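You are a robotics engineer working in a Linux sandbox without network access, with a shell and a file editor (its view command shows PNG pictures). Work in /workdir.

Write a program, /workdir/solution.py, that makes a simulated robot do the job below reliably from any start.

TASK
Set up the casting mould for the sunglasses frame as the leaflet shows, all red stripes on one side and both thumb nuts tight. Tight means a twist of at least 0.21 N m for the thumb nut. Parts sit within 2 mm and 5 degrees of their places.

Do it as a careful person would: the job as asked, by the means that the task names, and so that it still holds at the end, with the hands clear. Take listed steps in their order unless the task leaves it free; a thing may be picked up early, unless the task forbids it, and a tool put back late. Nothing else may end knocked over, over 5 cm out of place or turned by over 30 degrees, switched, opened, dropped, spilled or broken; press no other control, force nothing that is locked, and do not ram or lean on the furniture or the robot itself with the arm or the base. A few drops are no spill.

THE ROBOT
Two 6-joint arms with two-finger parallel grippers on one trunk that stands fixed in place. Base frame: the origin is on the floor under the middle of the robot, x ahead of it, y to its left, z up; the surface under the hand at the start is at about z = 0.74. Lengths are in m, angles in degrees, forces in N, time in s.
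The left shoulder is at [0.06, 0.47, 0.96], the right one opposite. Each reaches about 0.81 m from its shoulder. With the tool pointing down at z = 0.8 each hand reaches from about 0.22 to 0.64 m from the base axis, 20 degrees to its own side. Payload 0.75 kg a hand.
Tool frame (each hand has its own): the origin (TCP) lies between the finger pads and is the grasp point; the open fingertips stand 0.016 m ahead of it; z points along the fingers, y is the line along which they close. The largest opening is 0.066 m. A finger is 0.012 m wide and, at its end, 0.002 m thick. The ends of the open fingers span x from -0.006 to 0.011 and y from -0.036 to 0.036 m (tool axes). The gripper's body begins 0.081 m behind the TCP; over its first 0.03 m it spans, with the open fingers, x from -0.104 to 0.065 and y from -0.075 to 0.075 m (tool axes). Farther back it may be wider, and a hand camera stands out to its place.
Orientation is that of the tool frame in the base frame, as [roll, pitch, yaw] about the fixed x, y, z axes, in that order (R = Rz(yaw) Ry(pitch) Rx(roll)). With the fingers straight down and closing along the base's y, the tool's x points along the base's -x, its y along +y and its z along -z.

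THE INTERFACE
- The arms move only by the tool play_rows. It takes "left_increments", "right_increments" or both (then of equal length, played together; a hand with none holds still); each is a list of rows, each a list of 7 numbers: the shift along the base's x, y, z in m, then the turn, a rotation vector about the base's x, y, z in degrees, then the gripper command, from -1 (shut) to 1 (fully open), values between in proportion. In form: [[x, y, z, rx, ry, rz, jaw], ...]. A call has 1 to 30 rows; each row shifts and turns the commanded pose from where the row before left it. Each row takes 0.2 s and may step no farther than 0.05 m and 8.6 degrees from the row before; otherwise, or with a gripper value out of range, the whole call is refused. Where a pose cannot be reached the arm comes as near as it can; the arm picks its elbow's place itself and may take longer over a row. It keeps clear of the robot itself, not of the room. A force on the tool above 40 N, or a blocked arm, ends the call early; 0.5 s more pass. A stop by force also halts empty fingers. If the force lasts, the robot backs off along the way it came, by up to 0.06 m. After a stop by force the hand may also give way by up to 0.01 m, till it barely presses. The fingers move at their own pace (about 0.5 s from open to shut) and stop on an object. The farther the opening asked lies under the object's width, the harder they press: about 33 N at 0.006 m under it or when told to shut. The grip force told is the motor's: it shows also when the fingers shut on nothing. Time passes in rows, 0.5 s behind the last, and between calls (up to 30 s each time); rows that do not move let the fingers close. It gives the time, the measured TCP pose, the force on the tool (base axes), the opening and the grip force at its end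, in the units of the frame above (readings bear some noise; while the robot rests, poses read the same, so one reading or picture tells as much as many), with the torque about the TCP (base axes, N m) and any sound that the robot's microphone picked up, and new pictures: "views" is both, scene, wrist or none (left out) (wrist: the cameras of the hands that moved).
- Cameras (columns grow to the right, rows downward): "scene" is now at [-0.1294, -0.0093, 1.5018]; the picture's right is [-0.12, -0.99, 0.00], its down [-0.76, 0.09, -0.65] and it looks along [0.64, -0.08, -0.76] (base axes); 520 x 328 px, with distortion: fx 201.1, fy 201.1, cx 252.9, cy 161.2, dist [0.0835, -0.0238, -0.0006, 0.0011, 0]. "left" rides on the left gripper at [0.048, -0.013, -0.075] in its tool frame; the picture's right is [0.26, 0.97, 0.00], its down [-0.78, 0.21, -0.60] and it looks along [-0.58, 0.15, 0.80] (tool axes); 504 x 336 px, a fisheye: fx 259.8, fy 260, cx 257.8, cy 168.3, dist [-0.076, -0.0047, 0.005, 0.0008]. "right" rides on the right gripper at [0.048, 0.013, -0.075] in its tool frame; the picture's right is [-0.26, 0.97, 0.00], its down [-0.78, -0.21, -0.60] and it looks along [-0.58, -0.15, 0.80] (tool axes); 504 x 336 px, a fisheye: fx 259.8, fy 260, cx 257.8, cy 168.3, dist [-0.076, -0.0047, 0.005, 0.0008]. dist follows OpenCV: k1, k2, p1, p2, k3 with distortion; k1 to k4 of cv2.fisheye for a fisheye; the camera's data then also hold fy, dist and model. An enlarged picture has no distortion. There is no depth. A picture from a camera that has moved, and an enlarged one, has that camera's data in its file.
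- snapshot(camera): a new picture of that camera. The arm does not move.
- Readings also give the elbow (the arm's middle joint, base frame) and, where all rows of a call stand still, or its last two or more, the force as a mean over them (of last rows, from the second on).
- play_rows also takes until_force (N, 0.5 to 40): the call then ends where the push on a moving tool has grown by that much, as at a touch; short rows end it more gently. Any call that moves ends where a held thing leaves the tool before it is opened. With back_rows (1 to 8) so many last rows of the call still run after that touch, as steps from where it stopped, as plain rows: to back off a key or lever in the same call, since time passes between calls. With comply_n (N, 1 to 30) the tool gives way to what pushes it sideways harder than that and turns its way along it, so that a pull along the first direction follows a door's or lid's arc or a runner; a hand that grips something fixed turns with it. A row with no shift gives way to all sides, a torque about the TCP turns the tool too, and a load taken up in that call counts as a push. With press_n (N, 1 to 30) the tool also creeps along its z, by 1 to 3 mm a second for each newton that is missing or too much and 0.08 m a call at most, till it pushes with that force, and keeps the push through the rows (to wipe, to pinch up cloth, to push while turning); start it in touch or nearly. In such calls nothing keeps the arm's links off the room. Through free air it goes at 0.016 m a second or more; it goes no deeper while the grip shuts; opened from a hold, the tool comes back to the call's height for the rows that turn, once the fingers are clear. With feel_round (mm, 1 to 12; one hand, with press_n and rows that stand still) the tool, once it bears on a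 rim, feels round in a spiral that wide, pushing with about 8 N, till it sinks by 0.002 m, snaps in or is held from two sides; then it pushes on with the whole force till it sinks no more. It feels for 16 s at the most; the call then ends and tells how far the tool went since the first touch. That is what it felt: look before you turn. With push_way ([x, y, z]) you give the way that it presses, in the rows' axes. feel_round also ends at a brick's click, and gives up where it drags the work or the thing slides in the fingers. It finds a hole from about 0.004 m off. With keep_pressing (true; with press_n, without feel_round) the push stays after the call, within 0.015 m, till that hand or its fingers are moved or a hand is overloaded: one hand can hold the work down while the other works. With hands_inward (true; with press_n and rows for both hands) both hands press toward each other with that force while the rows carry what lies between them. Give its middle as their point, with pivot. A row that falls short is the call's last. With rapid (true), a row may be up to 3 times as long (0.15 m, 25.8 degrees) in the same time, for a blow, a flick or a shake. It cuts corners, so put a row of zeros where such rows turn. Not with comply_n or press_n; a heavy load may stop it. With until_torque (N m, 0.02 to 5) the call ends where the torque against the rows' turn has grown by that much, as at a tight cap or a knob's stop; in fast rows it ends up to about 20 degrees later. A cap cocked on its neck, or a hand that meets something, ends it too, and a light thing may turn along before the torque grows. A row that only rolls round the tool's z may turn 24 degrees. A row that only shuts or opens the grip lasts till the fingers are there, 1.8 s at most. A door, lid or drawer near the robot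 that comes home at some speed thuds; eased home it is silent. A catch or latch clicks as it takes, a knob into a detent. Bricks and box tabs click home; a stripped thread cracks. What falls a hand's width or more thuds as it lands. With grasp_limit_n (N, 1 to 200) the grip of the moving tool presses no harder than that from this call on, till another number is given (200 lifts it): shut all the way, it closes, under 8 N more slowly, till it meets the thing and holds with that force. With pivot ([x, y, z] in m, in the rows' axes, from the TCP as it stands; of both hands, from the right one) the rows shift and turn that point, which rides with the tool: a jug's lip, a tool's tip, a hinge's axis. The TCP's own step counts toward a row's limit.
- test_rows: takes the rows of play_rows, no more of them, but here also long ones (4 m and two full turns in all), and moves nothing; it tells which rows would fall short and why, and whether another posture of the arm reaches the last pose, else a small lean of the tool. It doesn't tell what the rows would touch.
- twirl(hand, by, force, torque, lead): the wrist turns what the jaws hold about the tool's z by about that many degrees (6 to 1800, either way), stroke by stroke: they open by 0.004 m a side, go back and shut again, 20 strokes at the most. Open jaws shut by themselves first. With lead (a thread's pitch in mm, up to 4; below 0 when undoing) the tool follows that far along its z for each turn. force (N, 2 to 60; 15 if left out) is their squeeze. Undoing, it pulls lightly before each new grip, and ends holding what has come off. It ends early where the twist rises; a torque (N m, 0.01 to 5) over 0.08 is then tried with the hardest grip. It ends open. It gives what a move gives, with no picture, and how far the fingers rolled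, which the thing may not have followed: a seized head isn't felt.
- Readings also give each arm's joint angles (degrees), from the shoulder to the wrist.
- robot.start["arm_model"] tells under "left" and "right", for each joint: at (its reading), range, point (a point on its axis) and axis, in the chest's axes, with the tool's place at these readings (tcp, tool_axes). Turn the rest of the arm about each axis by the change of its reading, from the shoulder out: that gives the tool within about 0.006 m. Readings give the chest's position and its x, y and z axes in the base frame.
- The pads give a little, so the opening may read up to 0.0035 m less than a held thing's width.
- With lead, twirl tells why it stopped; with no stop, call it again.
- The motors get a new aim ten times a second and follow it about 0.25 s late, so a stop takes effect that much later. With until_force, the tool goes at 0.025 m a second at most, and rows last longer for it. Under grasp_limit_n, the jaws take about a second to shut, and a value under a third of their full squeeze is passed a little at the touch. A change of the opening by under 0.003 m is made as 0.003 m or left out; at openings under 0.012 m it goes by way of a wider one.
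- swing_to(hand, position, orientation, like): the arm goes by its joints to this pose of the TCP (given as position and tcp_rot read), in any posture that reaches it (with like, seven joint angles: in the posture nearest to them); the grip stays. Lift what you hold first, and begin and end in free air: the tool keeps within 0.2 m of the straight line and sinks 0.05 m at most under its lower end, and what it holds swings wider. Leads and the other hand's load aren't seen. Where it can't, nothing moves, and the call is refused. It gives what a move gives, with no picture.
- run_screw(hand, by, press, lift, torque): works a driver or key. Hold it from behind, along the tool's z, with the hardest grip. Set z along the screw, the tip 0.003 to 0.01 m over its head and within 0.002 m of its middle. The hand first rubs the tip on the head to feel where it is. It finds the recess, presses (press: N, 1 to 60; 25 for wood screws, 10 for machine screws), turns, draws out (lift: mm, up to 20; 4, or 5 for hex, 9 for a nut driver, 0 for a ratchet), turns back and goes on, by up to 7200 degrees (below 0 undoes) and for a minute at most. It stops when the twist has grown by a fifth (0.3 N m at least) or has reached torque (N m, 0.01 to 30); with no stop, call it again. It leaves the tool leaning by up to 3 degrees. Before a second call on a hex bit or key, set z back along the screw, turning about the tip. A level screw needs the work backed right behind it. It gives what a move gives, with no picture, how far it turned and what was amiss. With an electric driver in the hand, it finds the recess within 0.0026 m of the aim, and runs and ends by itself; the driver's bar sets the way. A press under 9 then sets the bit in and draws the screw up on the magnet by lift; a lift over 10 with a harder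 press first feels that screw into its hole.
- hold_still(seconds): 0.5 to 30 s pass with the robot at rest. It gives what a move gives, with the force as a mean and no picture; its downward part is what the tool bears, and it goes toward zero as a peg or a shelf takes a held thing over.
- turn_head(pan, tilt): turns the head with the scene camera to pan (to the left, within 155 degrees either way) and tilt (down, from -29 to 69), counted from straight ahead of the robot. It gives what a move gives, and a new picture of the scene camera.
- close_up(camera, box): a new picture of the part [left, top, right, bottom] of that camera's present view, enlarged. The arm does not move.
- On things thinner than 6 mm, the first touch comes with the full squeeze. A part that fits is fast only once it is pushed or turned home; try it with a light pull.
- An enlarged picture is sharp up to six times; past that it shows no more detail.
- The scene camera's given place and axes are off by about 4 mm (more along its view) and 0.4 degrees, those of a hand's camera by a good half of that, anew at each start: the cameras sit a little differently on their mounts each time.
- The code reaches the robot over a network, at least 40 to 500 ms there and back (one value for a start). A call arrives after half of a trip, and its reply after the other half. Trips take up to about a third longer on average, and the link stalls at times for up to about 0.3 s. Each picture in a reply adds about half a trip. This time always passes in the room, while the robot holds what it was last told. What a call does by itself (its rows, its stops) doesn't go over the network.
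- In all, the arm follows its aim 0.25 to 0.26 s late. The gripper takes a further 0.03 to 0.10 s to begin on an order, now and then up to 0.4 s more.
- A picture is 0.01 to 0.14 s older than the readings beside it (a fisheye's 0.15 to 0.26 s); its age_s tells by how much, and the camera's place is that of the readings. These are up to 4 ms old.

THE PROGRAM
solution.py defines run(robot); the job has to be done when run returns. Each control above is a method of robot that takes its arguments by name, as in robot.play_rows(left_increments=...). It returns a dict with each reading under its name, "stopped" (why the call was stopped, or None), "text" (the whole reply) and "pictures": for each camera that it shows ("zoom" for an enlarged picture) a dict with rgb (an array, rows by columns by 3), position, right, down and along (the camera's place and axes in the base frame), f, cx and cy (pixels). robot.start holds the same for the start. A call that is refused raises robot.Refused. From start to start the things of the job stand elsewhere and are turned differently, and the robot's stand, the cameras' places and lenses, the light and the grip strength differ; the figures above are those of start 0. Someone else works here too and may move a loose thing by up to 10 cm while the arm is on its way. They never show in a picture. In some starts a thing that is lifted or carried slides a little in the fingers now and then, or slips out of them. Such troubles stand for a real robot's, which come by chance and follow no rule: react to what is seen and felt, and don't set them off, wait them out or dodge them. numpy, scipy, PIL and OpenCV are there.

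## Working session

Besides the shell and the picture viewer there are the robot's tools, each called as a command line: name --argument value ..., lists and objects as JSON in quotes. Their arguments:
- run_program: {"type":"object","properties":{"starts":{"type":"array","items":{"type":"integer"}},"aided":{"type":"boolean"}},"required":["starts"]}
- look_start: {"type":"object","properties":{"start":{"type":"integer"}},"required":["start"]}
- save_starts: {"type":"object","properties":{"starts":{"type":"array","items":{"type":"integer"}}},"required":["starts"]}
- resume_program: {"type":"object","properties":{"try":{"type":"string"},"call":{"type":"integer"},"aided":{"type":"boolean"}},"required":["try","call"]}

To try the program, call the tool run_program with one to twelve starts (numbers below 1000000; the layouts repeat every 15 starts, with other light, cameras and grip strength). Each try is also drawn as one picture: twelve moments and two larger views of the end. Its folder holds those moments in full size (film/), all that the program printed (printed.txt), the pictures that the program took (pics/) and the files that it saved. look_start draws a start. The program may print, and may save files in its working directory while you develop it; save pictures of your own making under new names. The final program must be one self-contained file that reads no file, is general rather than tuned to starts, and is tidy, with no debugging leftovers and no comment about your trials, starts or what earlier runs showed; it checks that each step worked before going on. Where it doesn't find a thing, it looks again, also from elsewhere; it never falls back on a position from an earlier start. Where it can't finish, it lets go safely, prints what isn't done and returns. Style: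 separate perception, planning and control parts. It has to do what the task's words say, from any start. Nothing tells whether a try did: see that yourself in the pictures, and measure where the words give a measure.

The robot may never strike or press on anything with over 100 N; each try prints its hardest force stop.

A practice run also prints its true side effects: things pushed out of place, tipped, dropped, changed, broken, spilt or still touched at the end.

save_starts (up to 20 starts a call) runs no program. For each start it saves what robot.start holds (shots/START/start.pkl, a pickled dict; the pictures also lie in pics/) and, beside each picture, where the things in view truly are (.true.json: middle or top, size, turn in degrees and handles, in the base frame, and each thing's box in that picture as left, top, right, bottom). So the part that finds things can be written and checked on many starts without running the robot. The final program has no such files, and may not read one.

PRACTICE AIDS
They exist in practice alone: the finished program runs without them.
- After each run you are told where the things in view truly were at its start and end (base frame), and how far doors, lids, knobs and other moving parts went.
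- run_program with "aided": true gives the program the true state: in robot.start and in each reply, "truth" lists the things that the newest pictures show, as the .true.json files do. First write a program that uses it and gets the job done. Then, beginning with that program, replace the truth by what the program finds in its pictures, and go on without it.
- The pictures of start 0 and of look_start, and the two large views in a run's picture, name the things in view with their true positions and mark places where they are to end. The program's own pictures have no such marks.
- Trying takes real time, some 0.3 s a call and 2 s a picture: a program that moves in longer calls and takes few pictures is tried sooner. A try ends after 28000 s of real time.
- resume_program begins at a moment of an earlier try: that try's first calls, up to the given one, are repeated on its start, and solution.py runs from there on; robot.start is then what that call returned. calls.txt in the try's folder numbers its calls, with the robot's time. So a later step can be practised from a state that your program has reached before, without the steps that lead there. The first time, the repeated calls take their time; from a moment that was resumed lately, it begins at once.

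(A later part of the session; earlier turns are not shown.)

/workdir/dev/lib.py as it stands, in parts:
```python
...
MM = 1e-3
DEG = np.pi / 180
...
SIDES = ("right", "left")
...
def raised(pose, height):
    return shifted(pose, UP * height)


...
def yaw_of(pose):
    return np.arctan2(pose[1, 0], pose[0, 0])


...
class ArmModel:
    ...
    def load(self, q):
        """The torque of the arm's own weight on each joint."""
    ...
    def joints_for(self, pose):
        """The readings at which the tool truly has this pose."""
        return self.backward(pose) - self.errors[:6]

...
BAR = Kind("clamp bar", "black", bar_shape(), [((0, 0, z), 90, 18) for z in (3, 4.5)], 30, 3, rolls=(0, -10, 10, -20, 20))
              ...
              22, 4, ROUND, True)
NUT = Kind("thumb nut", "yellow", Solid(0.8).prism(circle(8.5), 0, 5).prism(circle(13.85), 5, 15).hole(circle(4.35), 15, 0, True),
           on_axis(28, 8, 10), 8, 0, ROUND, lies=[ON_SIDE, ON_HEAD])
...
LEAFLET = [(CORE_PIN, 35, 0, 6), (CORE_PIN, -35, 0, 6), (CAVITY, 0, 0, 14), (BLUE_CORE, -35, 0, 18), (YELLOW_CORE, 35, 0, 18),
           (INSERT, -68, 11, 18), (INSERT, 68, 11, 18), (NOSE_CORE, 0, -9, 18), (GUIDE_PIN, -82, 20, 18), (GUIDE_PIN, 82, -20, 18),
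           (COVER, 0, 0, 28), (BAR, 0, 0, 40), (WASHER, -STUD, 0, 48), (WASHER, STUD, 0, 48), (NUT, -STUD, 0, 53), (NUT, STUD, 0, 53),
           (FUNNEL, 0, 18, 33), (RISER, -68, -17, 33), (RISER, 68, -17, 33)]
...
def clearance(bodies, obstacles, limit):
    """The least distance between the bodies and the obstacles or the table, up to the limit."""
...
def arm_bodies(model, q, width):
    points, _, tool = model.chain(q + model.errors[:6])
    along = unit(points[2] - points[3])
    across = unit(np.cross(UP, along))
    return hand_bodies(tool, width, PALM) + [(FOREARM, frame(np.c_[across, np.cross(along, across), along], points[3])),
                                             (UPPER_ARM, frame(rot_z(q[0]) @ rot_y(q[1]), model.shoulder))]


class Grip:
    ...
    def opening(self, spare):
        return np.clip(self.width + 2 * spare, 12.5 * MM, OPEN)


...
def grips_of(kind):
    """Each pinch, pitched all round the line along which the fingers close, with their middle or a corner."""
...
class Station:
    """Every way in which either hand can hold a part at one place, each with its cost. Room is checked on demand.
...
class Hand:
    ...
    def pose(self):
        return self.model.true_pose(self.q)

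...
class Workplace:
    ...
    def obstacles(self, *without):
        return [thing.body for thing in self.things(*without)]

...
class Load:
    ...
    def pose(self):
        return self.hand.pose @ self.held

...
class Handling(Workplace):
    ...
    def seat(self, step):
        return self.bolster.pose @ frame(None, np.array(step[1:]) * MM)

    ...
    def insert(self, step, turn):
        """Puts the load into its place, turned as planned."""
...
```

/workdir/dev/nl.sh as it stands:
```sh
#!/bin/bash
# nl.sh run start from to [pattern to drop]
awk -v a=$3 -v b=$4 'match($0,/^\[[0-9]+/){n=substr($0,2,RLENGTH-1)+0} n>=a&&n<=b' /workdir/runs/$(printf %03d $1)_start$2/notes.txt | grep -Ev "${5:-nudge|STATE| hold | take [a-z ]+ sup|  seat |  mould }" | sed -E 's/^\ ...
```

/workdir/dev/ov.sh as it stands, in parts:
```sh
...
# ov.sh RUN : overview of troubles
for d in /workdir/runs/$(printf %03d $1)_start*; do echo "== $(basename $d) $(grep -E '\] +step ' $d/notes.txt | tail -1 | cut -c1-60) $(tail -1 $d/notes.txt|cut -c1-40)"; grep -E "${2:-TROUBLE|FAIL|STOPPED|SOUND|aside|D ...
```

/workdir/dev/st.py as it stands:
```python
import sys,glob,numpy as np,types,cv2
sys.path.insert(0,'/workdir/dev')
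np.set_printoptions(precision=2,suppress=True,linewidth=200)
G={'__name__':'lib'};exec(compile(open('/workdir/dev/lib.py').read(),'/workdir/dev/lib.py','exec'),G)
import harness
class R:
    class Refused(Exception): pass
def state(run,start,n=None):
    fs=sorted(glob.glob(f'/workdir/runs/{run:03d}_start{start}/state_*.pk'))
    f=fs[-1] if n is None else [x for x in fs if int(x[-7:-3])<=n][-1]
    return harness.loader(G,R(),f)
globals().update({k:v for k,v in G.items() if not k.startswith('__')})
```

```bash
cd /workdir && for s in 4 7; do grep -E " turned | nut thumb|stroke|pinch" runs/025_start$s/notes.txt | sed -E 's/^\[([0-9]+)\|[0-9|]+\] */\1 /; s/ +/ /g; s/\[ /[/g; s/thumb nut //; s/\(.*measured one//; s/\[-?[0-9]{5}.*//' | awk '$1>330' | grep -v pinch | cut -c1-110 | paste - - | cut -c1-190; done; python3 - <<'E'
import sys; sys.path.insert(0,'dev')
import pickle
f=open('runs/025_start0/log.pk','rb');L=[]
try:
    while 1:L.append(pickle.load(f))
except EOFError:pass
for n in (855,856,857,867,868,869,984,985,994,995):
    c=L[n];r=c['r'];s='left' if n<900 else 'right'
    print(n,c['name'],{k:(len(v) if isinstance(v,list) else v) for k,v in c['kw'].items()},r[s+'_position'],r[s+'_width'],r[s+'_grasp_force'],r[s+'_joint angles'],r['time'])
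E
```

```text
442 stroke left 43 1.0633726377548842	456 turned None [0.1 -0.01 -0.01] [0.14 0.18 0.08] [6.8 -9.1 3.2] 0.0273 
462 nut [-0.36 0.83 5.47] sup 0.70 n 422	467 turned None [-0.3 0.03 -0.03] [-0.01 0.18 0.07] [4.9 -5.8 3.4] 0.0272 
473 nut [-0.4 0.89 4.63] sup 0.72 n 428	477 turned None [-0.09 -0.15 -0.05] [-0.21 -0.19 0.03] [-0.1 -0.2 -0.4] 0.0273 
483 nut [-0.49 0.87 3.58] sup 0.71 n 422	491 turned None [-0.19 -0.33 0.01] [-0.17 -0.07 0.08] [2.7 -4.4 3.5] 0.0273 
497 nut [-0.39 0.86 2.51] sup 0.71 n 428	504 turned None [0.3 0.21 -0.03] [-0.2 -0.25 0.03] [-12.9 17.1 -3.6] 0.0273 
510 nut [-0.43 0.78 1.39] sup 0.72 n 422	516 turned None [0.03 -0.2 0. ] [0.28 0.21 0.08] [6.2 -8.5 4.4] 0.0274 
522 nut [-0.36 0.91 0.37] sup 0.72 n 418	528 turned None [-0.11 0.05 0.03] [-0.17 0. 0.21] [-6.4 4.7 0.4] 0.027 
534 nut [-0.56 0.78 -0.51] sup 0.72 n 414	539 turned None [0.06 0.2 0.03] [0.02 0.09 0.23] [6.4 -8.1 0.5] 0.0271 
545 nut [-0.58 0.85 -0.76] sup 0.74 n 412	553 turned None [-0.13 0. 0.06] [0.12 0.18 0.17] [4.3 -6.3 1.1] 0.027 
559 nut [-0.55 0.68 -0.41] sup 0.69 n 408	563 turned stopped in row 15  [-0.18 0.11 0.05] [-0.26 -0.11 -0.02] [-4.7 6.2 -0.3] 0.0 
601 stroke right 43 1.0633726377548842	614 turned None [0.19 -0.36 -0.03] [0.14 -0.23 0.1 ] [-0.4 -1. 4.2] 0.027 
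620 nut [-0.14 0.36 6.35] sup 0.75 n 422	624 turned None [-0.3 0.35 0. ] [0.11 -0.27 0.16] [1.8 0.1 3.2] 0.027 
630 nut [-0.14 0.32 5.16] sup 0.71 n 422	635 turned None [-0.42 0.36 -0.05] [-0.34 0.34 0.13] [8.6 6.2 -0.3] 0.0268 
641 nut [-0.1 0.34 3.77] sup 0.70 n 422	647 turned None [0.27 -0.27 0.02] [0.09 0.03 0.01] [-0.5 1.6 -2.7] 0.0267 
653 nut [-0.13 0.32 2.83] sup 0.69 n 422	657 turned None [0.37 -0.3 0. ] [0.08 -0.38 0.15] [0.1 -0.1 1.6] 0.0269 
663 nut [-0.32 0.38 1.94] sup 0.71 n 422	668 turned None [0.02 0. 0.01] [0.21 -0.37 0.11] [-5. -6.1 -2.9] 0.0269 
674 nut [-0.28 0.31 0.77] sup 0.74 n 422	679 turned None [-0.38 0.32 0.02] [0.06 -0.17 0.2 ] [-5.9 -9.2 -1.2] 0.0266 
685 nut [-0.25 0.74 -0.74] sup 0.68 n 406	693 turned None [-0.37 0.3 0.02] [-0.24 0.03 0.14] [7.3 7.9 -0.6] 0.0272 
699 nut [-0.47 0.47 -1.32] sup 0.72 n 392	702 turned stopped in row 16  [-0.28 0.17 0.03] [-0.21 0.22 0.02] [3. 3.5 1.1] 0.0 
379 stroke left 43 1.0633726377548842	393 turned None [-0.08 -0.19 -0.01] [-0.26 -0.23 0.12] [-2.2 3.3 1.7] 0.0269 
399 nut [-1.04 0.31 5.77] sup 0.71 n 422	404 turned None [-0.28 -0.41 -0.04] [-0.26 -0.22 0.06] [-1.5 0.3 1.7] 0.0269 
410 nut [-1.19 0.14 5.19] sup 0.68 n 424	414 turned None [-0.07 -0.25 -0.05] [-0.27 -0.34 0.06] [-5.3 5.3 -0.4] 0.0269 
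420 nut [-0.89 0.28 3.9 ] sup 0.70 n 422	424 turned None [-0.31 -0.1 0. ] [-0.26 -0.04 0.12] [-0.3 0.1 -1.7] 0.0269 
430 nut [-1.16 0.34 2.29] sup 0.67 n 422	435 turned None [-0.36 -0.36 0.06] [-0.49 -0.19 0.12] [-10.7 11.1 -1.3] 0.0269 
441 nut [-1.14 0.38 1.66] sup 0.72 n 424	447 turned None [-0.4 -0.3 0.02] [-0.18 -0.05 0.07] [-6.8 7.5 0.5] 0.0269 
453 nut [-1.38 0.26 0.75] sup 0.67 n 406	459 turned None [-0.16 -0.02 0.04] [-0.1 0.07 0.18] [0.2 -1.3 0.1] 0.0272 
465 nut [-1.12 0.27 -0.11] sup 0.71 n 402	469 turned stopped in row 13  [-0.42 -0.26 0.01] [-0.2 -0.03 0.02] [-4.4 5.5 -0.7] 0.0 
524 stroke right 43 1.0633726377548842	538 turned None [0.1 0.01 0.01] [-0.02 -0.13 0.11] [-5.2 -6.8 3.4] 0.0269 
544 nut [-0.83 -0.12 6.48] sup 0.73 n 422	549 turned None [0.32 -0.3 -0.02] [0.01 0.03 0.11] [-0.6 -0.6 0.3] 0.0269 
555 nut [-0.68 -0.1 5.52] sup 0.73 n 422	560 turned None [-0.12 0.23 -0.01] [0.17 -0.34 0.07] [-6.6 -6.8 0.5] 0.0269 
566 nut [-0.81 -0.06 4.43] sup 0.73 n 422	573 turned None [0.37 -0.12 -0.04] [0.21 0.01 0.03] [0.3 -0.1 3.7] 0.0269 
579 nut [-0.71 -0.05 3.34] sup 0.73 n 422	586 turned None [0.33 -0.21 -0.06] [0.19 -0.09 0.07] [-1.9 -1.1 2.4] 0.0269 
592 nut [-0.91 -0.07 2.19] sup 0.72 n 422	598 turned None [-0.03 0.25 0.02] [-0.06 0.12 0.09] [-0.8 -1.3 -0.1] 0.0269 
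604 nut [-0.97 -0.11 1.2 ] sup 0.72 n 428	610 turned None [-0.35 0.29 -0.01] [-0.05 0.01 0.13] [4.8 3. -5.8] 0.0272 
616 nut [-0.73 -0. 0.27] sup 0.73 n 408	620 turned stopped in row 20  [0.19 -0.07 -0.01] [-0.1 0.12 -0.04] [-0.9 1.2 0.7] 0.0 
855 play_rows {'left_increments': 6, 'grasp_limit_n': 15} [0.4032, 0.0532, 0.8261] 0.0269 11.9 [50.7, 47.0, 0.0, 61.4, -0.4, 72.9, 158.9] 1600.2
856 play_rows {'left_increments': 30, 'until_torque': 0.25} [0.4031, 0.0467, 0.8242] 0.0269 12.8 [50.6, 47.1, 0.0, 61.8, 1.2, 70.9, -66.7] 1606.7
857 play_rows {'left_increments': 13, 'until_torque': 0.25} [0.4011, 0.0516, 0.8242] 0.0269 12.4 [50.6, 47.2, 0.0, 61.6, 0.6, 72.5, -156.3] 1609.9
867 play_rows {'left_increments': 3} [0.4028, 0.0537, 0.8258] 0.036 0.0 [50.6, 46.9, 0.0, 61.9, -0.3, 72.6, 158.7] 1630.0
868 play_rows {'left_increments': 6, 'grasp_limit_n': 15} [0.4035, 0.053, 0.8262] 0.0269 12.6 [50.6, 46.8, 0.0, 61.9, -0.3, 72.4, 159.0] 1632.5
869 play_rows {'left_increments': 30, 'until_torque': 0.25} [0.4097, 0.047, 0.8324] 0.0 3.7 [50.5, 46.8, 0.0, 60.6, -0.1, 71.7, 25.2] 1637.5
984 play_rows {'right_increments': 30, 'until_torque': 0.25} [0.3842, -0.1486, 0.8167] 0.0272 12.1 [46.2, 32.9, 0.0, 90.1, -4.0, 59.4, 74.0] 1912.2
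985 play_rows {'right_increments': 13, 'until_torque': 0.25} [0.3779, -0.1519, 0.8163] 0.0269 16.3 [46.3, 32.9, 0.0, 90.2, -3.3, 61.2, 164.0] 1917.0
994 play_rows {'right_increments': 6, 'grasp_limit_n': 15} [0.3753, -0.1484, 0.8155] 0.0269 12.5 [46.3, 33.0, 0.0, 90.3, -1.9, 60.7, -151.3] 1935.7
995 play_rows {'right_increments': 30, 'until_torque': 0.25} [0.3762, -0.1366, 0.8161] 0.0 26.0 [46.9, 33.0, 0.0, 90.0, -1.1, 58.5, -53.2] 1942.1
```

```bash
cd /workdir && cat > dev/b1.py <<'E'
from st import *
for s in (3,11):
    J=state(25,s);bar=[t for t in J.loose if t.kind is BAR][0];models=[J.models[k] for k in SIDES];grips=grips_of(BAR)
    print(s,bar.middle,yaw_of(bar.pose)/DEG,J.models['left'].errors[:6]/DEG)
    A=Station(models,BAR,grips,bar.pose,J.obstacles(bar));B=Station(models,BAR,grips,J.seat(LEAFLET[11]),J.obstacles(bar),BAR.entry+20*MM,BAR.slip,2.5*MM)
    ok=np.flatnonzero(np.isfinite(A.costs[1,:,0]));print(len(ok),'at start; at seat too',np.isfinite(B.costs[1,ok,0]).sum())
    for g in ok[:8]:
        t=bar.pose@grips[g].pose;print(g,t[:3,2],A.costs[1,g],B.costs[1,g],models[1].joints_for(t)/DEG,[clearance(arm_bodies(models[1],models[1].joints_for(p@grips[g].pose),grips[g].opening(3*MM)),J.obstacles(bar),.01)/MM for p in(bar.pose,raised(J.seat(LEAFLET[11]),3*MM))])
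E
cd dev && python3 b1.py; cd ..; grep -h "plan clamp\|replan clamp" runs/025_start*/notes.txt | cut -c1-170; python3 - <<'E'
import json,glob,re
for s in range(15):
    f=glob.glob(f'/workdir/shots/{s}/pics/*scene.true.json')
    if f:
        T=json.load(open(f[0]));T=T if isinstance(T,list) else T.get('things',T)
        print(s,[(t['name'][:5],t.get('centre',t.get('middle'))[:2],t.get('turn',t.get('turned',t.get('yaw')))) for t in T if t['name'][:5] in('clamp','cover')])
E
```

```text
3 [0.68 0.23 0.76] -90.08526929156244 [ 0.66 -0.13  0.25 -1.3   0.3  -0.8 ]
34 at start; at seat too 32
158 [ 0.23 -0.71 -0.67] [2.43] [2.04] [ -9.2   66.84  45.89 -52.7   55.33 117.78] [np.float64(0.5578098885134046), np.float64(-2.3705091595791274)]
168 [ 0.25 -0.65 -0.72] [1.83] [1.68] [-10.65  64.86  47.56 -46.87  52.4  113.17] [np.float64(0.8451047558315599), np.float64(-2.0839114982463616)]
178 [ 0.27 -0.58 -0.77] [1.42] [1.26] [-12.2   63.39  48.42 -40.28  50.14 107.57] [np.float64(1.1593053612917286), np.float64(-1.770670318641511)]
188 [ 0.28 -0.5  -0.82] [1.14] [0.89] [-13.83  62.42  48.49 -33.03  48.74 101.16] [np.float64(1.4980204485665165), np.float64(-1.4331695752819242)]
198 [ 0.29 -0.43 -0.86] [0.97] [0.68] [-15.53  61.96  47.8  -25.32  48.32  94.22] [np.float64(1.8586721913209752), np.float64(-1.073977852612297)]
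208 [ 0.3  -0.35 -0.89] [0.91] [0.59] [-17.26  62.05  46.3  -17.46  49.01  87.13] [np.float64(2.2385158120238438), np.float64(-0.695828816528389)]
218 [ 0.31 -0.26 -0.91] [0.97] [0.54] [-19.01  62.72  43.91  -9.82  50.86  80.32] [np.float64(2.6346604713669666), np.float64(-0.30160040952740413)]
228 [ 0.32 -0.18 -0.93] [1.22] [0.73] [-20.76  64.08  40.46  -2.69  53.89  74.16] [np.float64(3.0440912692939572), np.float64(0.10570705217117712)]
11 [0.65 0.17 0.76] -106.61825875808825 [ 0.06 -0.11  0.18 -0.    1.51  1.08]
24 at start; at seat too 13
198 [ 0.16 -0.49 -0.86] [1.7] [0.68] [-19.29  65.62  40.1  -28.96  56.27 102.63] [np.float64(2.8824038489409056), np.float64(-1.073977852612186)]
208 [ 0.19 -0.42 -0.89] [1.39] [0.65] [-21.01  64.53  41.03 -22.56  54.73  97.57] [np.float64(3.2630622880514095), np.float64(-0.6958288165286111)]
218 [ 0.22 -0.34 -0.91] [1.24] [1.04] [-22.79  64.    41.1  -15.83  54.08  92.07] [np.float64(3.6599529949412726), np.float64(-0.3016004095281813)]
228 [ 0.25 -0.26 -0.93] [1.22] [inf] [-24.59  64.04  40.31  -8.97  54.41  86.4 ] [np.float64(4.070055391682936), np.float64(0.10570705217051099)]
238 [ 0.28 -0.18 -0.94] [1.36] [inf] [-26.4   64.69  38.61  -2.21  55.75  80.9 ] [np.float64(4.49024835141033), np.float64(0.08285853371571214)]
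247 [ 0.31 -0.09 -0.95] [1.51] [inf] [ -27.44   65.36   37.15    3.97   57.42 -103.35] [np.float64(4.9176420326310195), np.float64(0.07887025922216281)]
248 [ 0.31 -0.09 -0.95] [1.72] [inf] [-28.2   66.02  35.82   4.22  58.15  75.85] [np.float64(4.917333951981028), np.float64(-0.22817008821428633)]
257 [ 0.28 -0.18 -0.94] [1.23] [inf] [-25.63  64.34  39.45  -2.53  55.29 -98.19] [np.float64(4.51530246066335), np.float64(0.421240443772463)]
[675|1248|1476|117]   plan clamp bar left cost 1.48 w18 final True lean 14>14 q [ -57.   54.   54.    2.   58. -143.] end [400. -47. 780.]
[691|1277|1495|118]   replan clamp bar left cost 0.93 w18 final True lean 11>11 q [ -54.   59.   45.   -6.   67. -139.] end [400. -47. 780.]
[273|645|724|77]   plan clamp bar left cost 0.75 w18 final True lean 21>20 q [ -52.   54.   56.  -14.   56. -133.] end [403. -47. 780.]
[288|676|744|78]   replan clamp bar left cost 0.65 w18 final True lean 21>21 q [ -52.   53.   58.  -14.   54. -133.] end [403. -47. 780.]
[229|451|526|71]   plan clamp bar left cost 0.82 w18 final True lean 20>20 q [ -52.   52.   60.  -16.   55. -129.] end [401. -41. 780.]
[244|475|544|72]   replan clamp bar left cost 0.65 w18 final True lean 20>20 q [ -52.   52.   59.  -16.   56. -129.] end [401. -41. 780.]
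0 [('cover', [0.529, 0.258], -105.0), ('clamp', [0.606, 0.237], -105.0)]
1 [('cover', [0.45, 0.187], -97.0), ('clamp', [0.53, 0.178], -97.0)]
2 [('cover', [0.488, 0.258], -82.0), ('clamp', [0.567, 0.27], -82.0)]
3 [('cover', [0.603, 0.232], -91.0), ('clamp', [0.683, 0.231], -91.0)]
4 [('cover', [0.481, 0.248], -79.0), ('clamp', [0.559, 0.262], -79.0)]
5 [('cover', [0.519, 0.242], -100.0), ('clamp', [0.598, 0.228], -100.0)]
6 [('cover', [0.457, 0.217], -66.0), ('clamp', [0.53, 0.249], -66.0)]
7 [('cover', [0.542, 0.274], -81.0), ('clamp', [0.621, 0.286], -81.0)]
8 [('cover', [0.542, 0.234], -90.0), ('clamp', [0.622, 0.234], -90.0)]
9 [('cover', [0.522, 0.269], -66.0), ('clamp', [0.595, 0.301], -66.0)]
10 [('cover', [0.453, 0.226], -69.0), ('clamp', [0.528, 0.254], -69.0)]
11 [('cover', [0.575, 0.197], -106.0), ('clamp', [0.651, 0.174], -106.0)]
12 [('cover', [0.599, 0.212], -101.0), ('clamp', [0.678, 0.197], -101.0)]
13 [('cover', [0.522, 0.241], -93.0), ('clamp', [0.602, 0.237], -93.0)]
14 [('cover', [0.482, 0.268], -79.0), ('clamp', [0.561, 0.284], -79.0)]
```

```bash
cd /workdir && W=200 dev/nl.sh 25 3 545 615 "STATE|nudge|TRUTH"; grep -E "^\[(599|600|601)" runs/025_start3/notes.txt | grep nudge | cut -c1-170
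```

```text
550 fit sight_mould mm [0.31 0.3 0.08] deg [0.19 -0.22 0.03] sup 0.74 n 3164
550 fit measure mm [-0.02 -0.15 0.18] deg [-0.48 -0.3 0.02] sup 0.75 n 116
550 seat guide pin side 0.2 high 0.2..0.2 sup 0.75 n 116 2
550 step 10 cover plate
555 fit sight_mould mm [-0.25 0.31 0.12] deg [0.09 -0.02 -0.02] sup 0.70 n 2233
555 fit measure mm [0.07 -0.05 -0.34] deg [-0.23 0.1 0.02] sup 0.76 n 115
555 seat guide pin side 0.1 high -0.4..-0.3 sup 0.76 n 115 2
557 fit sight_mould mm [-0.22 -0.63 0.85] deg [0.15 -0.15 0.27] sup 0.70 n 2261
557 fit measure mm [-0.5 -0.23 -0.67] deg [-0.17 0.6 -0.14] sup 0.73 n 235
557 seat nose core side 0.6 high -0.7..-0.6 sup 0.73 n 235 2
559 fit sight_mould mm [-0.05 0.16 0.] deg [-0.16 -0.08 -0.3] sup 0.71 n 2160
559 fit measure mm [-0.39 -0.35 1.19] deg [1.04 0.77 0.42] sup 0.69 n 189
559 seat hinge insert side 0.8 high 1.1..1.3 sup 0.69 n 189 2
561 fit sight_mould mm [-0.27 0.4 0.16] deg [0.01 -0.47 0.13] sup 0.68 n 2443
561 fit measure mm [-0.23 0.2 -0.45] deg [-0.17 0.61 0.25] sup 0.74 n 578
561 seat yellow lens core side 0.4 high -0.8..-0.2 sup 0.74 n 578 2
566 fit sight_mould mm [1.07 -0.78 0.52] deg [-0.14 0.28 0.03] sup 0.65 n 2363
566 fit measure mm [-0.3 -0.1 -1.19] deg [-0.41 0.05 -0.11] sup 0.69 n 100
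566 seat guide pin side 0.3 high -1.2..-1.2 sup 0.69 n 100 2
568 fit sight_mould mm [-0.33 0.11 0.53] deg [-0.57 -0.7 -0.18] sup 0.68 n 2263
568 fit measure mm [-0.31 -0.43 1.5] deg [-0.14 7.96 0.93] sup 0.68 n 190
568 seat hinge insert side 2.9 high 0.9..1.9 sup 0.68 n 190 2
570 fit sight_mould mm [0.11 -0.45 0.99] deg [-0.12 -0.24 0.13] sup 0.67 n 2274
570 fit measure mm [0.39 0.95 1.34] deg [3.53 -0.88 -0.32] sup 0.69 n 587
570 seat blue lens core side 1.2 high 0.0..2.8 sup 0.69 n 587 2
573 fit sight_mould mm [0.26 0.85 -0.67] deg [-0.32 -0.73 -0.08] sup 0.67 n 2427
573 fit measure mm [-0.49 -0.31 0.67] deg [-0.27 7.8 0.81] sup 0.62 n 368
573 seat hinge insert side 2.6 high 0.0..1.1 sup 0.62 n 368 4
575 fit sight_mould mm [-0.29 -0.83 0.41] deg [-0.17 -0.18 -0.] sup 0.67 n 2587
575 fit measure mm [-0.22 -0.51 0.24] deg [-0.27 0.43 -0.05] sup 0.71 n 1162
575 seat blue lens core side 0.6 high -0.0..0.4 sup 0.71 n 1162 4
578 fit sight_mould mm [0.82 0.35 -0.03] deg [-0.22 -0.64 -0.02] sup 0.66 n 2755
578 fit measure mm [-0.44 -0.39 0.52] deg [-0.56 7.53 0.94] sup 0.64 n 553
578 seat hinge insert side 2.5 high -0.1..0.9 sup 0.64 n 553 6
581 fit sight_mould mm [-0.64 -0.25 1.43] deg [0.05 -0.32 0.07] sup 0.64 n 2339
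581 fit measure mm [-0.43 -0.38 0.5] deg [-0.41 7.48 0.94] sup 0.66 n 738
581 seat hinge insert side 2.5 high -0.1..0.9 sup 0.66 n 738 8
581 TROUBLE the hinge insert does not sit right
583 step 5 hinge insert
583 plan hinge insert left cost 2.24 w10 final True lean 13>20 q [-42. 56. 53. -17. 59. 59.] end [481. 25. 758.]
586 fit take mm [-0.07 0.08 1.67] deg [-0.35 -0.63 -0.22] sup 0.75 n 221
596 pinch [0.01 -0.75 0.6] [-0.24 -0.22 -0.2]
600 fit <genexpr> mm [-0.86 0.37 0.23] deg [-0.45 -7.46 -0.39] sup 0.53 n 203
600 fit <genexpr> mm [-0.96 0.4 0.38] deg [-0.49 -7.66 -0.34] sup 0.54 n 202
600 carry 5 hinge insert
600 replan hinge insert left cost 1.06 w10 final True lean 13>13 q [-44. 61. 43. -9. 68. 53.] end [481. 25. 758.]
601 STOPPED play_rows stopped in row 2 (left hand): the force on the tool passed its limit at 40 N (the readings are from after the stop); the commanded pose is now the measured one
601 TROUBLE the left arm was stopped: stopped in row 2 (left hand): the force on the tool passed its limit at 40 N (the readings are from after the stop); the commanded pose is now the measured one
604 carry 5 hinge insert
604 replan hinge insert left cost 1.06 w10 final True lean 13>13 q [-44. 61. 43. -9. 68. 53.] end [481. 25. 758.]
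609 fit <genexpr> mm [-0.26 0.05 0.42] deg [-0.04 -1.02 0.21] sup 0.75 n 201
609 fit <genexpr> mm [-0.3 0.06 0.52] deg [-0.05 -0.97 0.2] sup 0.76 n 201
609 fit sight_mould mm [-6.15 4.82 0.6] deg [0.01 0.18 2.14] sup 0.68 n 1421
```

```bash
cd /workdir && W=200 dev/nl.sh 25 0 1010 1052 "STATE|nudge|TRUTH"; W=200 dev/nl.sh 25 0 685 696 "STATE|nudge|TRUTH|plan"
```

```text
1011 fit <genexpr> mm [0.25 -0.27 0.] deg [2.52 -0.45 0.16] sup 0.75 n 446
1011 fit <genexpr> mm [0.24 -0.27 0.01] deg [2.55 -0.47 0.52] sup 0.75 n 448
1011 carry 16 funnel
1011 replan funnel right cost 0.61 w34 final True lean 3>3 q [50. 47. 62. 0. 71. 24.] end [409. -54. 773.]
1015 fit <genexpr> mm [-0.07 -0.05 0.14] deg [0.16 0.03 0.05] sup 0.70 n 444
1015 fit <genexpr> mm [-0.07 -0.05 0.14] deg [0.19 0.08 -0.86] sup 0.70 n 444
1015 fit sight_mould mm [-0.75 -5.68 0.08] deg [0.2 0.37 0.38] sup 0.56 n 3189
1023 near [2.4 1.71 3.18] [0.53 -0.71 -0.08]
1024 sink [-0.05 0.21 5.95] [0.16 -0.12 0.23]
1025 bear 0.7 3 [0.06 -0.12 5.97] [0.11 -0.03 0.04]
1026 bear 1.3 3 [0.89 0.36 5.87] [-0.03 0.03 -0.15]
1027 bear 0.7 8 [-1.22 -1.36 5.63] [-0.32 0.44 -0.03]
1028 bear 2 3 [0.69 -0.48 5.3] [0.04 0.15 0.15]
1029 bear 2.8 3 [-0.2 -1.53 5.3] [-0.37 0.31 0.07]
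1030 bear 0.7 14 [-0.39 -1.95 5.11] [-0.41 0.4 -0.03]
1031 home [-0. -1.52 5.] [-0.37 0.31 -0.13]
1031 TROUBLE the funnel does not go into its place
1034 carry 16 funnel
1034 replan funnel right cost 0.61 w34 final True lean 3>3 q [50. 47. 62. 0. 72. -6.] end [408. -60. 773.]
1038 fit <genexpr> mm [0.03 0.05 -0.66] deg [-1.64 0.63 -0.32] sup 0.71 n 438
1038 fit <genexpr> mm [0.04 0.06 -0.68] deg [-1.67 0.65 -0.39] sup 0.71 n 438
1038 fit sight_mould mm [-0.11 -6.24 -0.99] deg [-0.13 0.48 0.07] sup 0.75 n 2131
1044 near [-0.19 -0.28 2.61] [-0.07 -0.08 0.07]
1045 sink [0.43 -0.8 4.33] [-0.09 0.05 0.05]
1046 sink [0.2 -0.67 1.45] [-0.12 0.19 0.04]
1047 home [0.55 -0.11 0.14] [-0.26 0.17 0.05]
687 pinch [-0.23 -1.25 -1.06] [-0.26 0.06 -0.23]
691 fit <genexpr> mm [2.19 0.05 -0.35] deg [-1.75 -0.24 0.13] sup 0.78 n 1117
691 fit <genexpr> mm [3.43 0.01 -0.73] deg [-2.39 -0.35 -0.03] sup 0.78 n 1119
691 carry 11 clamp bar
695 fit <genexpr> mm [0.01 0.08 0.24] deg [0.73 -0.11 0.09] sup 0.79 n 1110
695 fit <genexpr> mm [-1. 0.12 0.41] deg [0.75 0.12 0.05] sup 0.79 n 1120
695 fit sight_mould mm [0.13 -0.61 0.87] deg [-0.09 -0.16 -0.01] sup 0.69 n 3874
```

```bash
cd /workdir && grep -E "seat hinge|plan hinge|home|near " runs/025_start3/notes.txt | sed -E 's/^\[([0-9]+)\|[0-9|]+\] */\1 /; s/ +/ /g' | awk '$1>300&&$1<470' | cut -c1-150; ls runs/025_start3 | grep -E "dbg_0(586|600|581)"; python3 - <<'E'
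import cv2,numpy as np,glob
fs=[glob.glob(f'/workdir/runs/025_start3/dbg_{n:04d}*')[0] for n in (586,600)]
cv2.imwrite('/workdir/v/a.png',np.vstack([cv2.imread(f)[:,:1008] for f in fs]))
import pickle
f=open('/workdir/runs/025_start3/log.pk','rb');L=[]
try:
    while 1:L.append(pickle.load(f))
except EOFError:pass
for n in range(596,605):
    c=L[n];r=c['r'];s='left'
    if s+'_position' in r: print(n,c['name'],{k:(len(v),np.round(np.sum(v,0)[:3],3)) if isinstance(v,list) and k!='box' else v for k,v in c['kw'].items()},r[s+'_position'],r[s+'_width'],r[s+'_contact_force'])
E
```

```text
301 near [-0.8 -0.08 2.11] [-0.09 -0.15 -0.1 ]
311 home [ 0.11 0.4 -0.02] [ 0.4 -0.33 0.24]
344 near [0.12 0.36 3.15] [-0.68 0.93 -0.11]
351 home [-0.01 -0.24 -0.26] [-1.49 1.62 0.07]
357 plan hinge insert right cost 1.55 w10 final True lean 30>30 q [ 43. 58. 52. 28. 51. 118.] end [480. 25. 758.]
377 replan hinge insert right cost 1.03 w10 final True lean 30>30 q [ 42. 59. 51. 29. 53. 117.] end [480. 25. 758.]
387 near [-0.18 0.09 1.59] [-0.42 0.44 -0.22]
390 home [1.46 0.36 0.72] [-0.13 0.52 0.13]
396 seat hinge insert side 1.4 high 0.7..1.3 sup 0.71 n 211 2
396 plan hinge insert right cost 0.69 w10 final True lean 5>5 q [ 39. 48. 67. 5. 62. 127.] end [ 476. -110. 758.]
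411 replan hinge insert right cost 0.65 w10 final True lean 5>5 q [ 39. 47. 69. 4. 60. 127.] end [ 476. -110. 758.]
423 near [0.72 0.24 3.96] [ 0.18 -0.18 -0.01]
428 home [0.56 0.33 0.74] [ 0.18 0.02 -0.09]
434 seat hinge insert side 0.5 high 0.5..0.7 sup 0.72 n 208 2
463 near [0.26 0.99 4.34] [-0.24 0.04 -0.37]
468 home [0.38 0.15 0.1 ] [-0.35 0.54 -0.03]
dbg_0581_measure.jpg
dbg_0581_sight_mould.jpg
dbg_0586_take.jpg
dbg_0600_<genexpr>.jpg
596 play_rows {'left_increments': (3, array([ 0.001, -0.001, -0.001]))} [0.4789, 0.0195, 0.7936] 0.016 [-2.8, 1.9, 3.3]
597 play_rows {'left_increments': (4, array([0., 0., 0.])), 'grasp_limit_n': 200} [0.4798, 0.0188, 0.7924] 0.0088 [13.5, -14.5, 7.0]
598 play_rows {'left_increments': (26, array([ 0.002, -0.003,  0.088]))} [0.4737, 0.0222, 0.8203] 0.0088 [12.4, -14.2, -19.1]
601 play_rows {'left_increments': (5, array([-0.005,  0.002, -0.024]))} [0.4736, 0.0221, 0.8207] 0.0088 [3.5, -4.0, -2.8]
602 play_rows {'right_increments': (2, array([-0., -0., -0.]))} [0.4735, 0.0223, 0.8203] 0.0088 [-7.4, 4.7, -3.4]
603 play_rows {'left_increments': (2, array([ 0.002, -0.002,  0.009]))} [0.473, 0.0225, 0.8204] 0.0088 [-3.5, 4.0, -5.3]
604 play_rows {'left_increments': (17, array([ 0.003, -0.003,  0.06 ]))} [0.4781, 0.018, 0.8728] 0.0088 [-1.8, 2.1, -5.9]
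```

View /workdir/v/a.png

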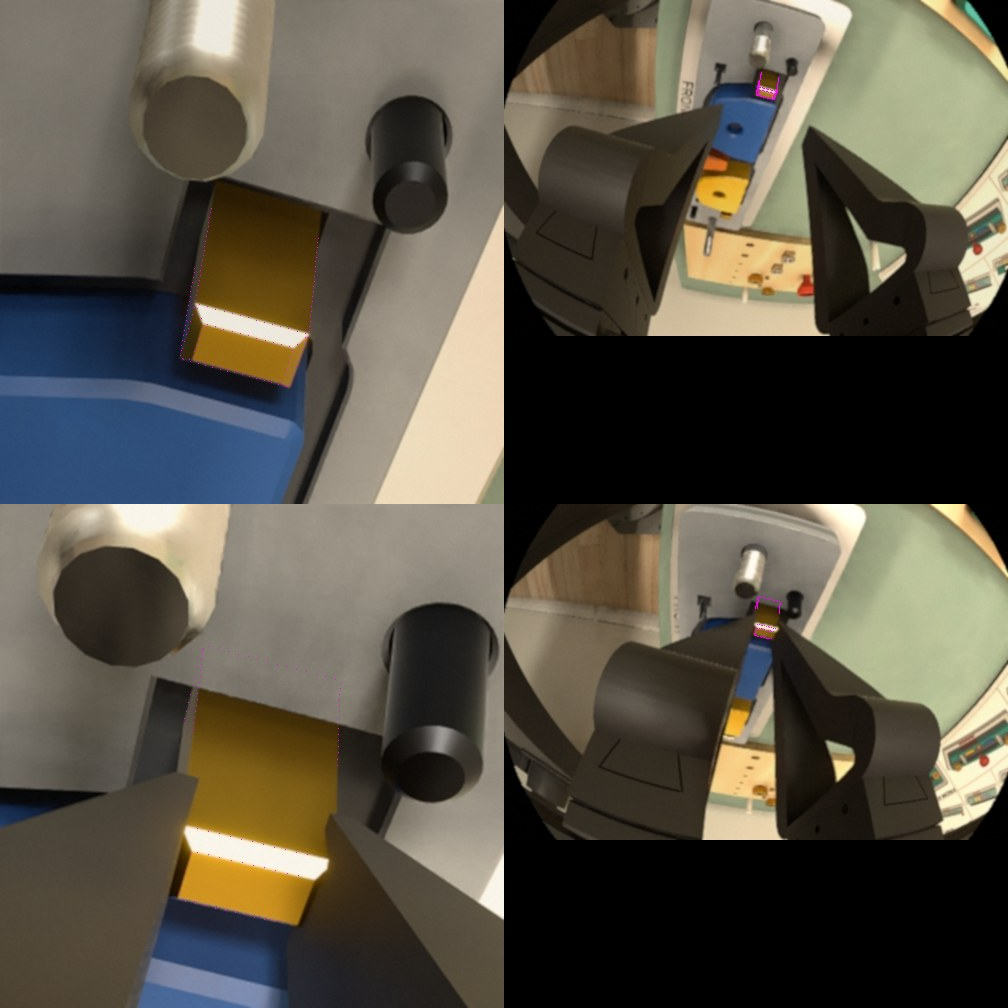

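```bash
cd /workdir && W=150 dev/nl.sh 25 3 384 396 "STATE|TRUTH|plan"; grep -E "plan guide" runs/025_start3/notes.txt | cut -c1-150; grep -h -B1 -E "  seat (hinge|riser|funnel|nose)" runs/025_start*/notes.txt | grep "fit measure" | sed -E 's/.*deg \[ *([^]]*)\].*/\1/' | tr -s ' ' | paste - - - - - | head -30
```

```text
384 nudge z31.9 err [0.23 -0.47 0.72] [-0.23 0.44 -0.02] dq [0.01 0.5 -0.19] F [-10. -9. 3.] w8.8
385 nudge z27.4 err [-0.25 -0.59 -1.02] [-0.43 0.35 0.13] dq [0.04 0.55 0.08] F [-14. -12. 3.] w8.8
386 nudge z27.4 err [-0.02 0.82 -1.61] [-0.42 0.35 -0.07] dq [0.17 0.04 0.04] F [2. 0. 2.] w8.8
387 nudge z27.4 err [-0.07 0.19 -1.91] [-0.42 0.44 -0.22] dq [-0.06 0.02 0.03] F [-1. 0. 1.] w8.8
387 near [-0.18 0.09 1.59] [-0.42 0.44 -0.22]
388 nudge z19.9 err [0.48 -1.18 3.19] [-0.33 0.43 0.18] dq [-0.21 0.5 -0.48] F [-18. -14. 6.] w8.8
388 sink [1.14 -0.56 4.19] [-0.33 0.43 0.18]
389 bear 0.7 3 [0.48 -2.07 1.28] [-0.33 0.87 -0.17]
390 home [1.46 0.36 0.72] [-0.13 0.52 0.13]
396 fit sight_mould mm [0.55 0.78 0.32] deg [-0.3 -0.24 0.16] sup 0.72 n 2886
396 fit measure mm [-0.21 0.09 1.06] deg [0.88 4.1 0.71] sup 0.71 n 211
396 seat hinge insert side 1.4 high 0.7..1.3 sup 0.71 n 211 2
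396 step 6 hinge insert
[474|945|1077|89]   plan guide pin right cost 1.12 w6 final True lean 30>30 q [ 45.  58.  54.  20.  44. 138.] end [489.  39. 758.]
[491|976|1103|90]   replan guide pin right cost 0.93 w6 final True lean 29>29 q [ 46.  58.  52.  18.  45. 141.] end [489.  39. 758.]
[515|1026|1176|92]   plan guide pin right cost 0.69 w6 final True lean 10>10 q [ 45.  51.  62.  -7.  75. -43.] end [ 444. -124.  758.]
[532|1062|1197|92]   replan guide pin right cost 0.61 w6 final True lean 10>10 q [ 45.  51.  62.  -7.  75. -43.] end [ 444. -124.  758.]
0.19 0.16 0.16	-0.31 -0.22 0.13	-0.51 -0.03 0.19	-0.73 -0.28 -0.29	-0.22 -0.08 -0.1 
-0.26 -0.07 -0.03	-0.91 0.79 -0.3 	-1.03 0.59 0.06	-0.51 0.37 0.04	-0.1 0.38 0.1 
0.56 0.18 0.77	-0. -0.15 -0.07	0.35 0.25 0.07	-0.12 0.51 0.09	0.13 -0.48 0.26
-0.08 0.09 -0.12	-1.38 -0.07 0.14	-1.36 -0.58 0.43	0.47 -0.42 -0.01	0.36 0.27 0.09
-0.2 0.15 0.02	-0.03 -0.01 0.14	0.35 -0.33 -0.01	-0.14 -0.16 0.05	-0.1 -0.1 -0.1
-0.06 -0.16 -0.1 	-1.15 4.21 0.24	-1.35 4.09 0.16	-1.61 3.7 0.17	0.88 4.1 0.71
1.29 0.02 -0.07	-0.65 -0.48 -0.04	-0.17 0.6 -0.14	1.04 0.77 0.42	-0.14 7.96 0.93
-0.27 7.8 0.81	-0.56 7.53 0.94	-0.41 7.48 0.94	0.61 1.38 -0.09	-0.45 0.02 0.11
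1.23 0.73 0.06	0.19 1.96 -0.26	0.79 0.81 -0.21	0.77 1.07 -0.15	-0.13 -0.11 -0.39
0.05 -0.18 0.13	0.14 -0.22 -0.31	-0.25 0.39 -0.01	-0.29 -0.39 0.16	0.47 -0.64 -0.55
0.26 -0.36 -0.44	-0.09 -0.38 0.09	-0.24 -0.2 0.1 	0.2 0.18 -0.06	0.74 -0.25 1.53
0.93 0.36 -0.02	-0.18 -0.12 0.29			
```

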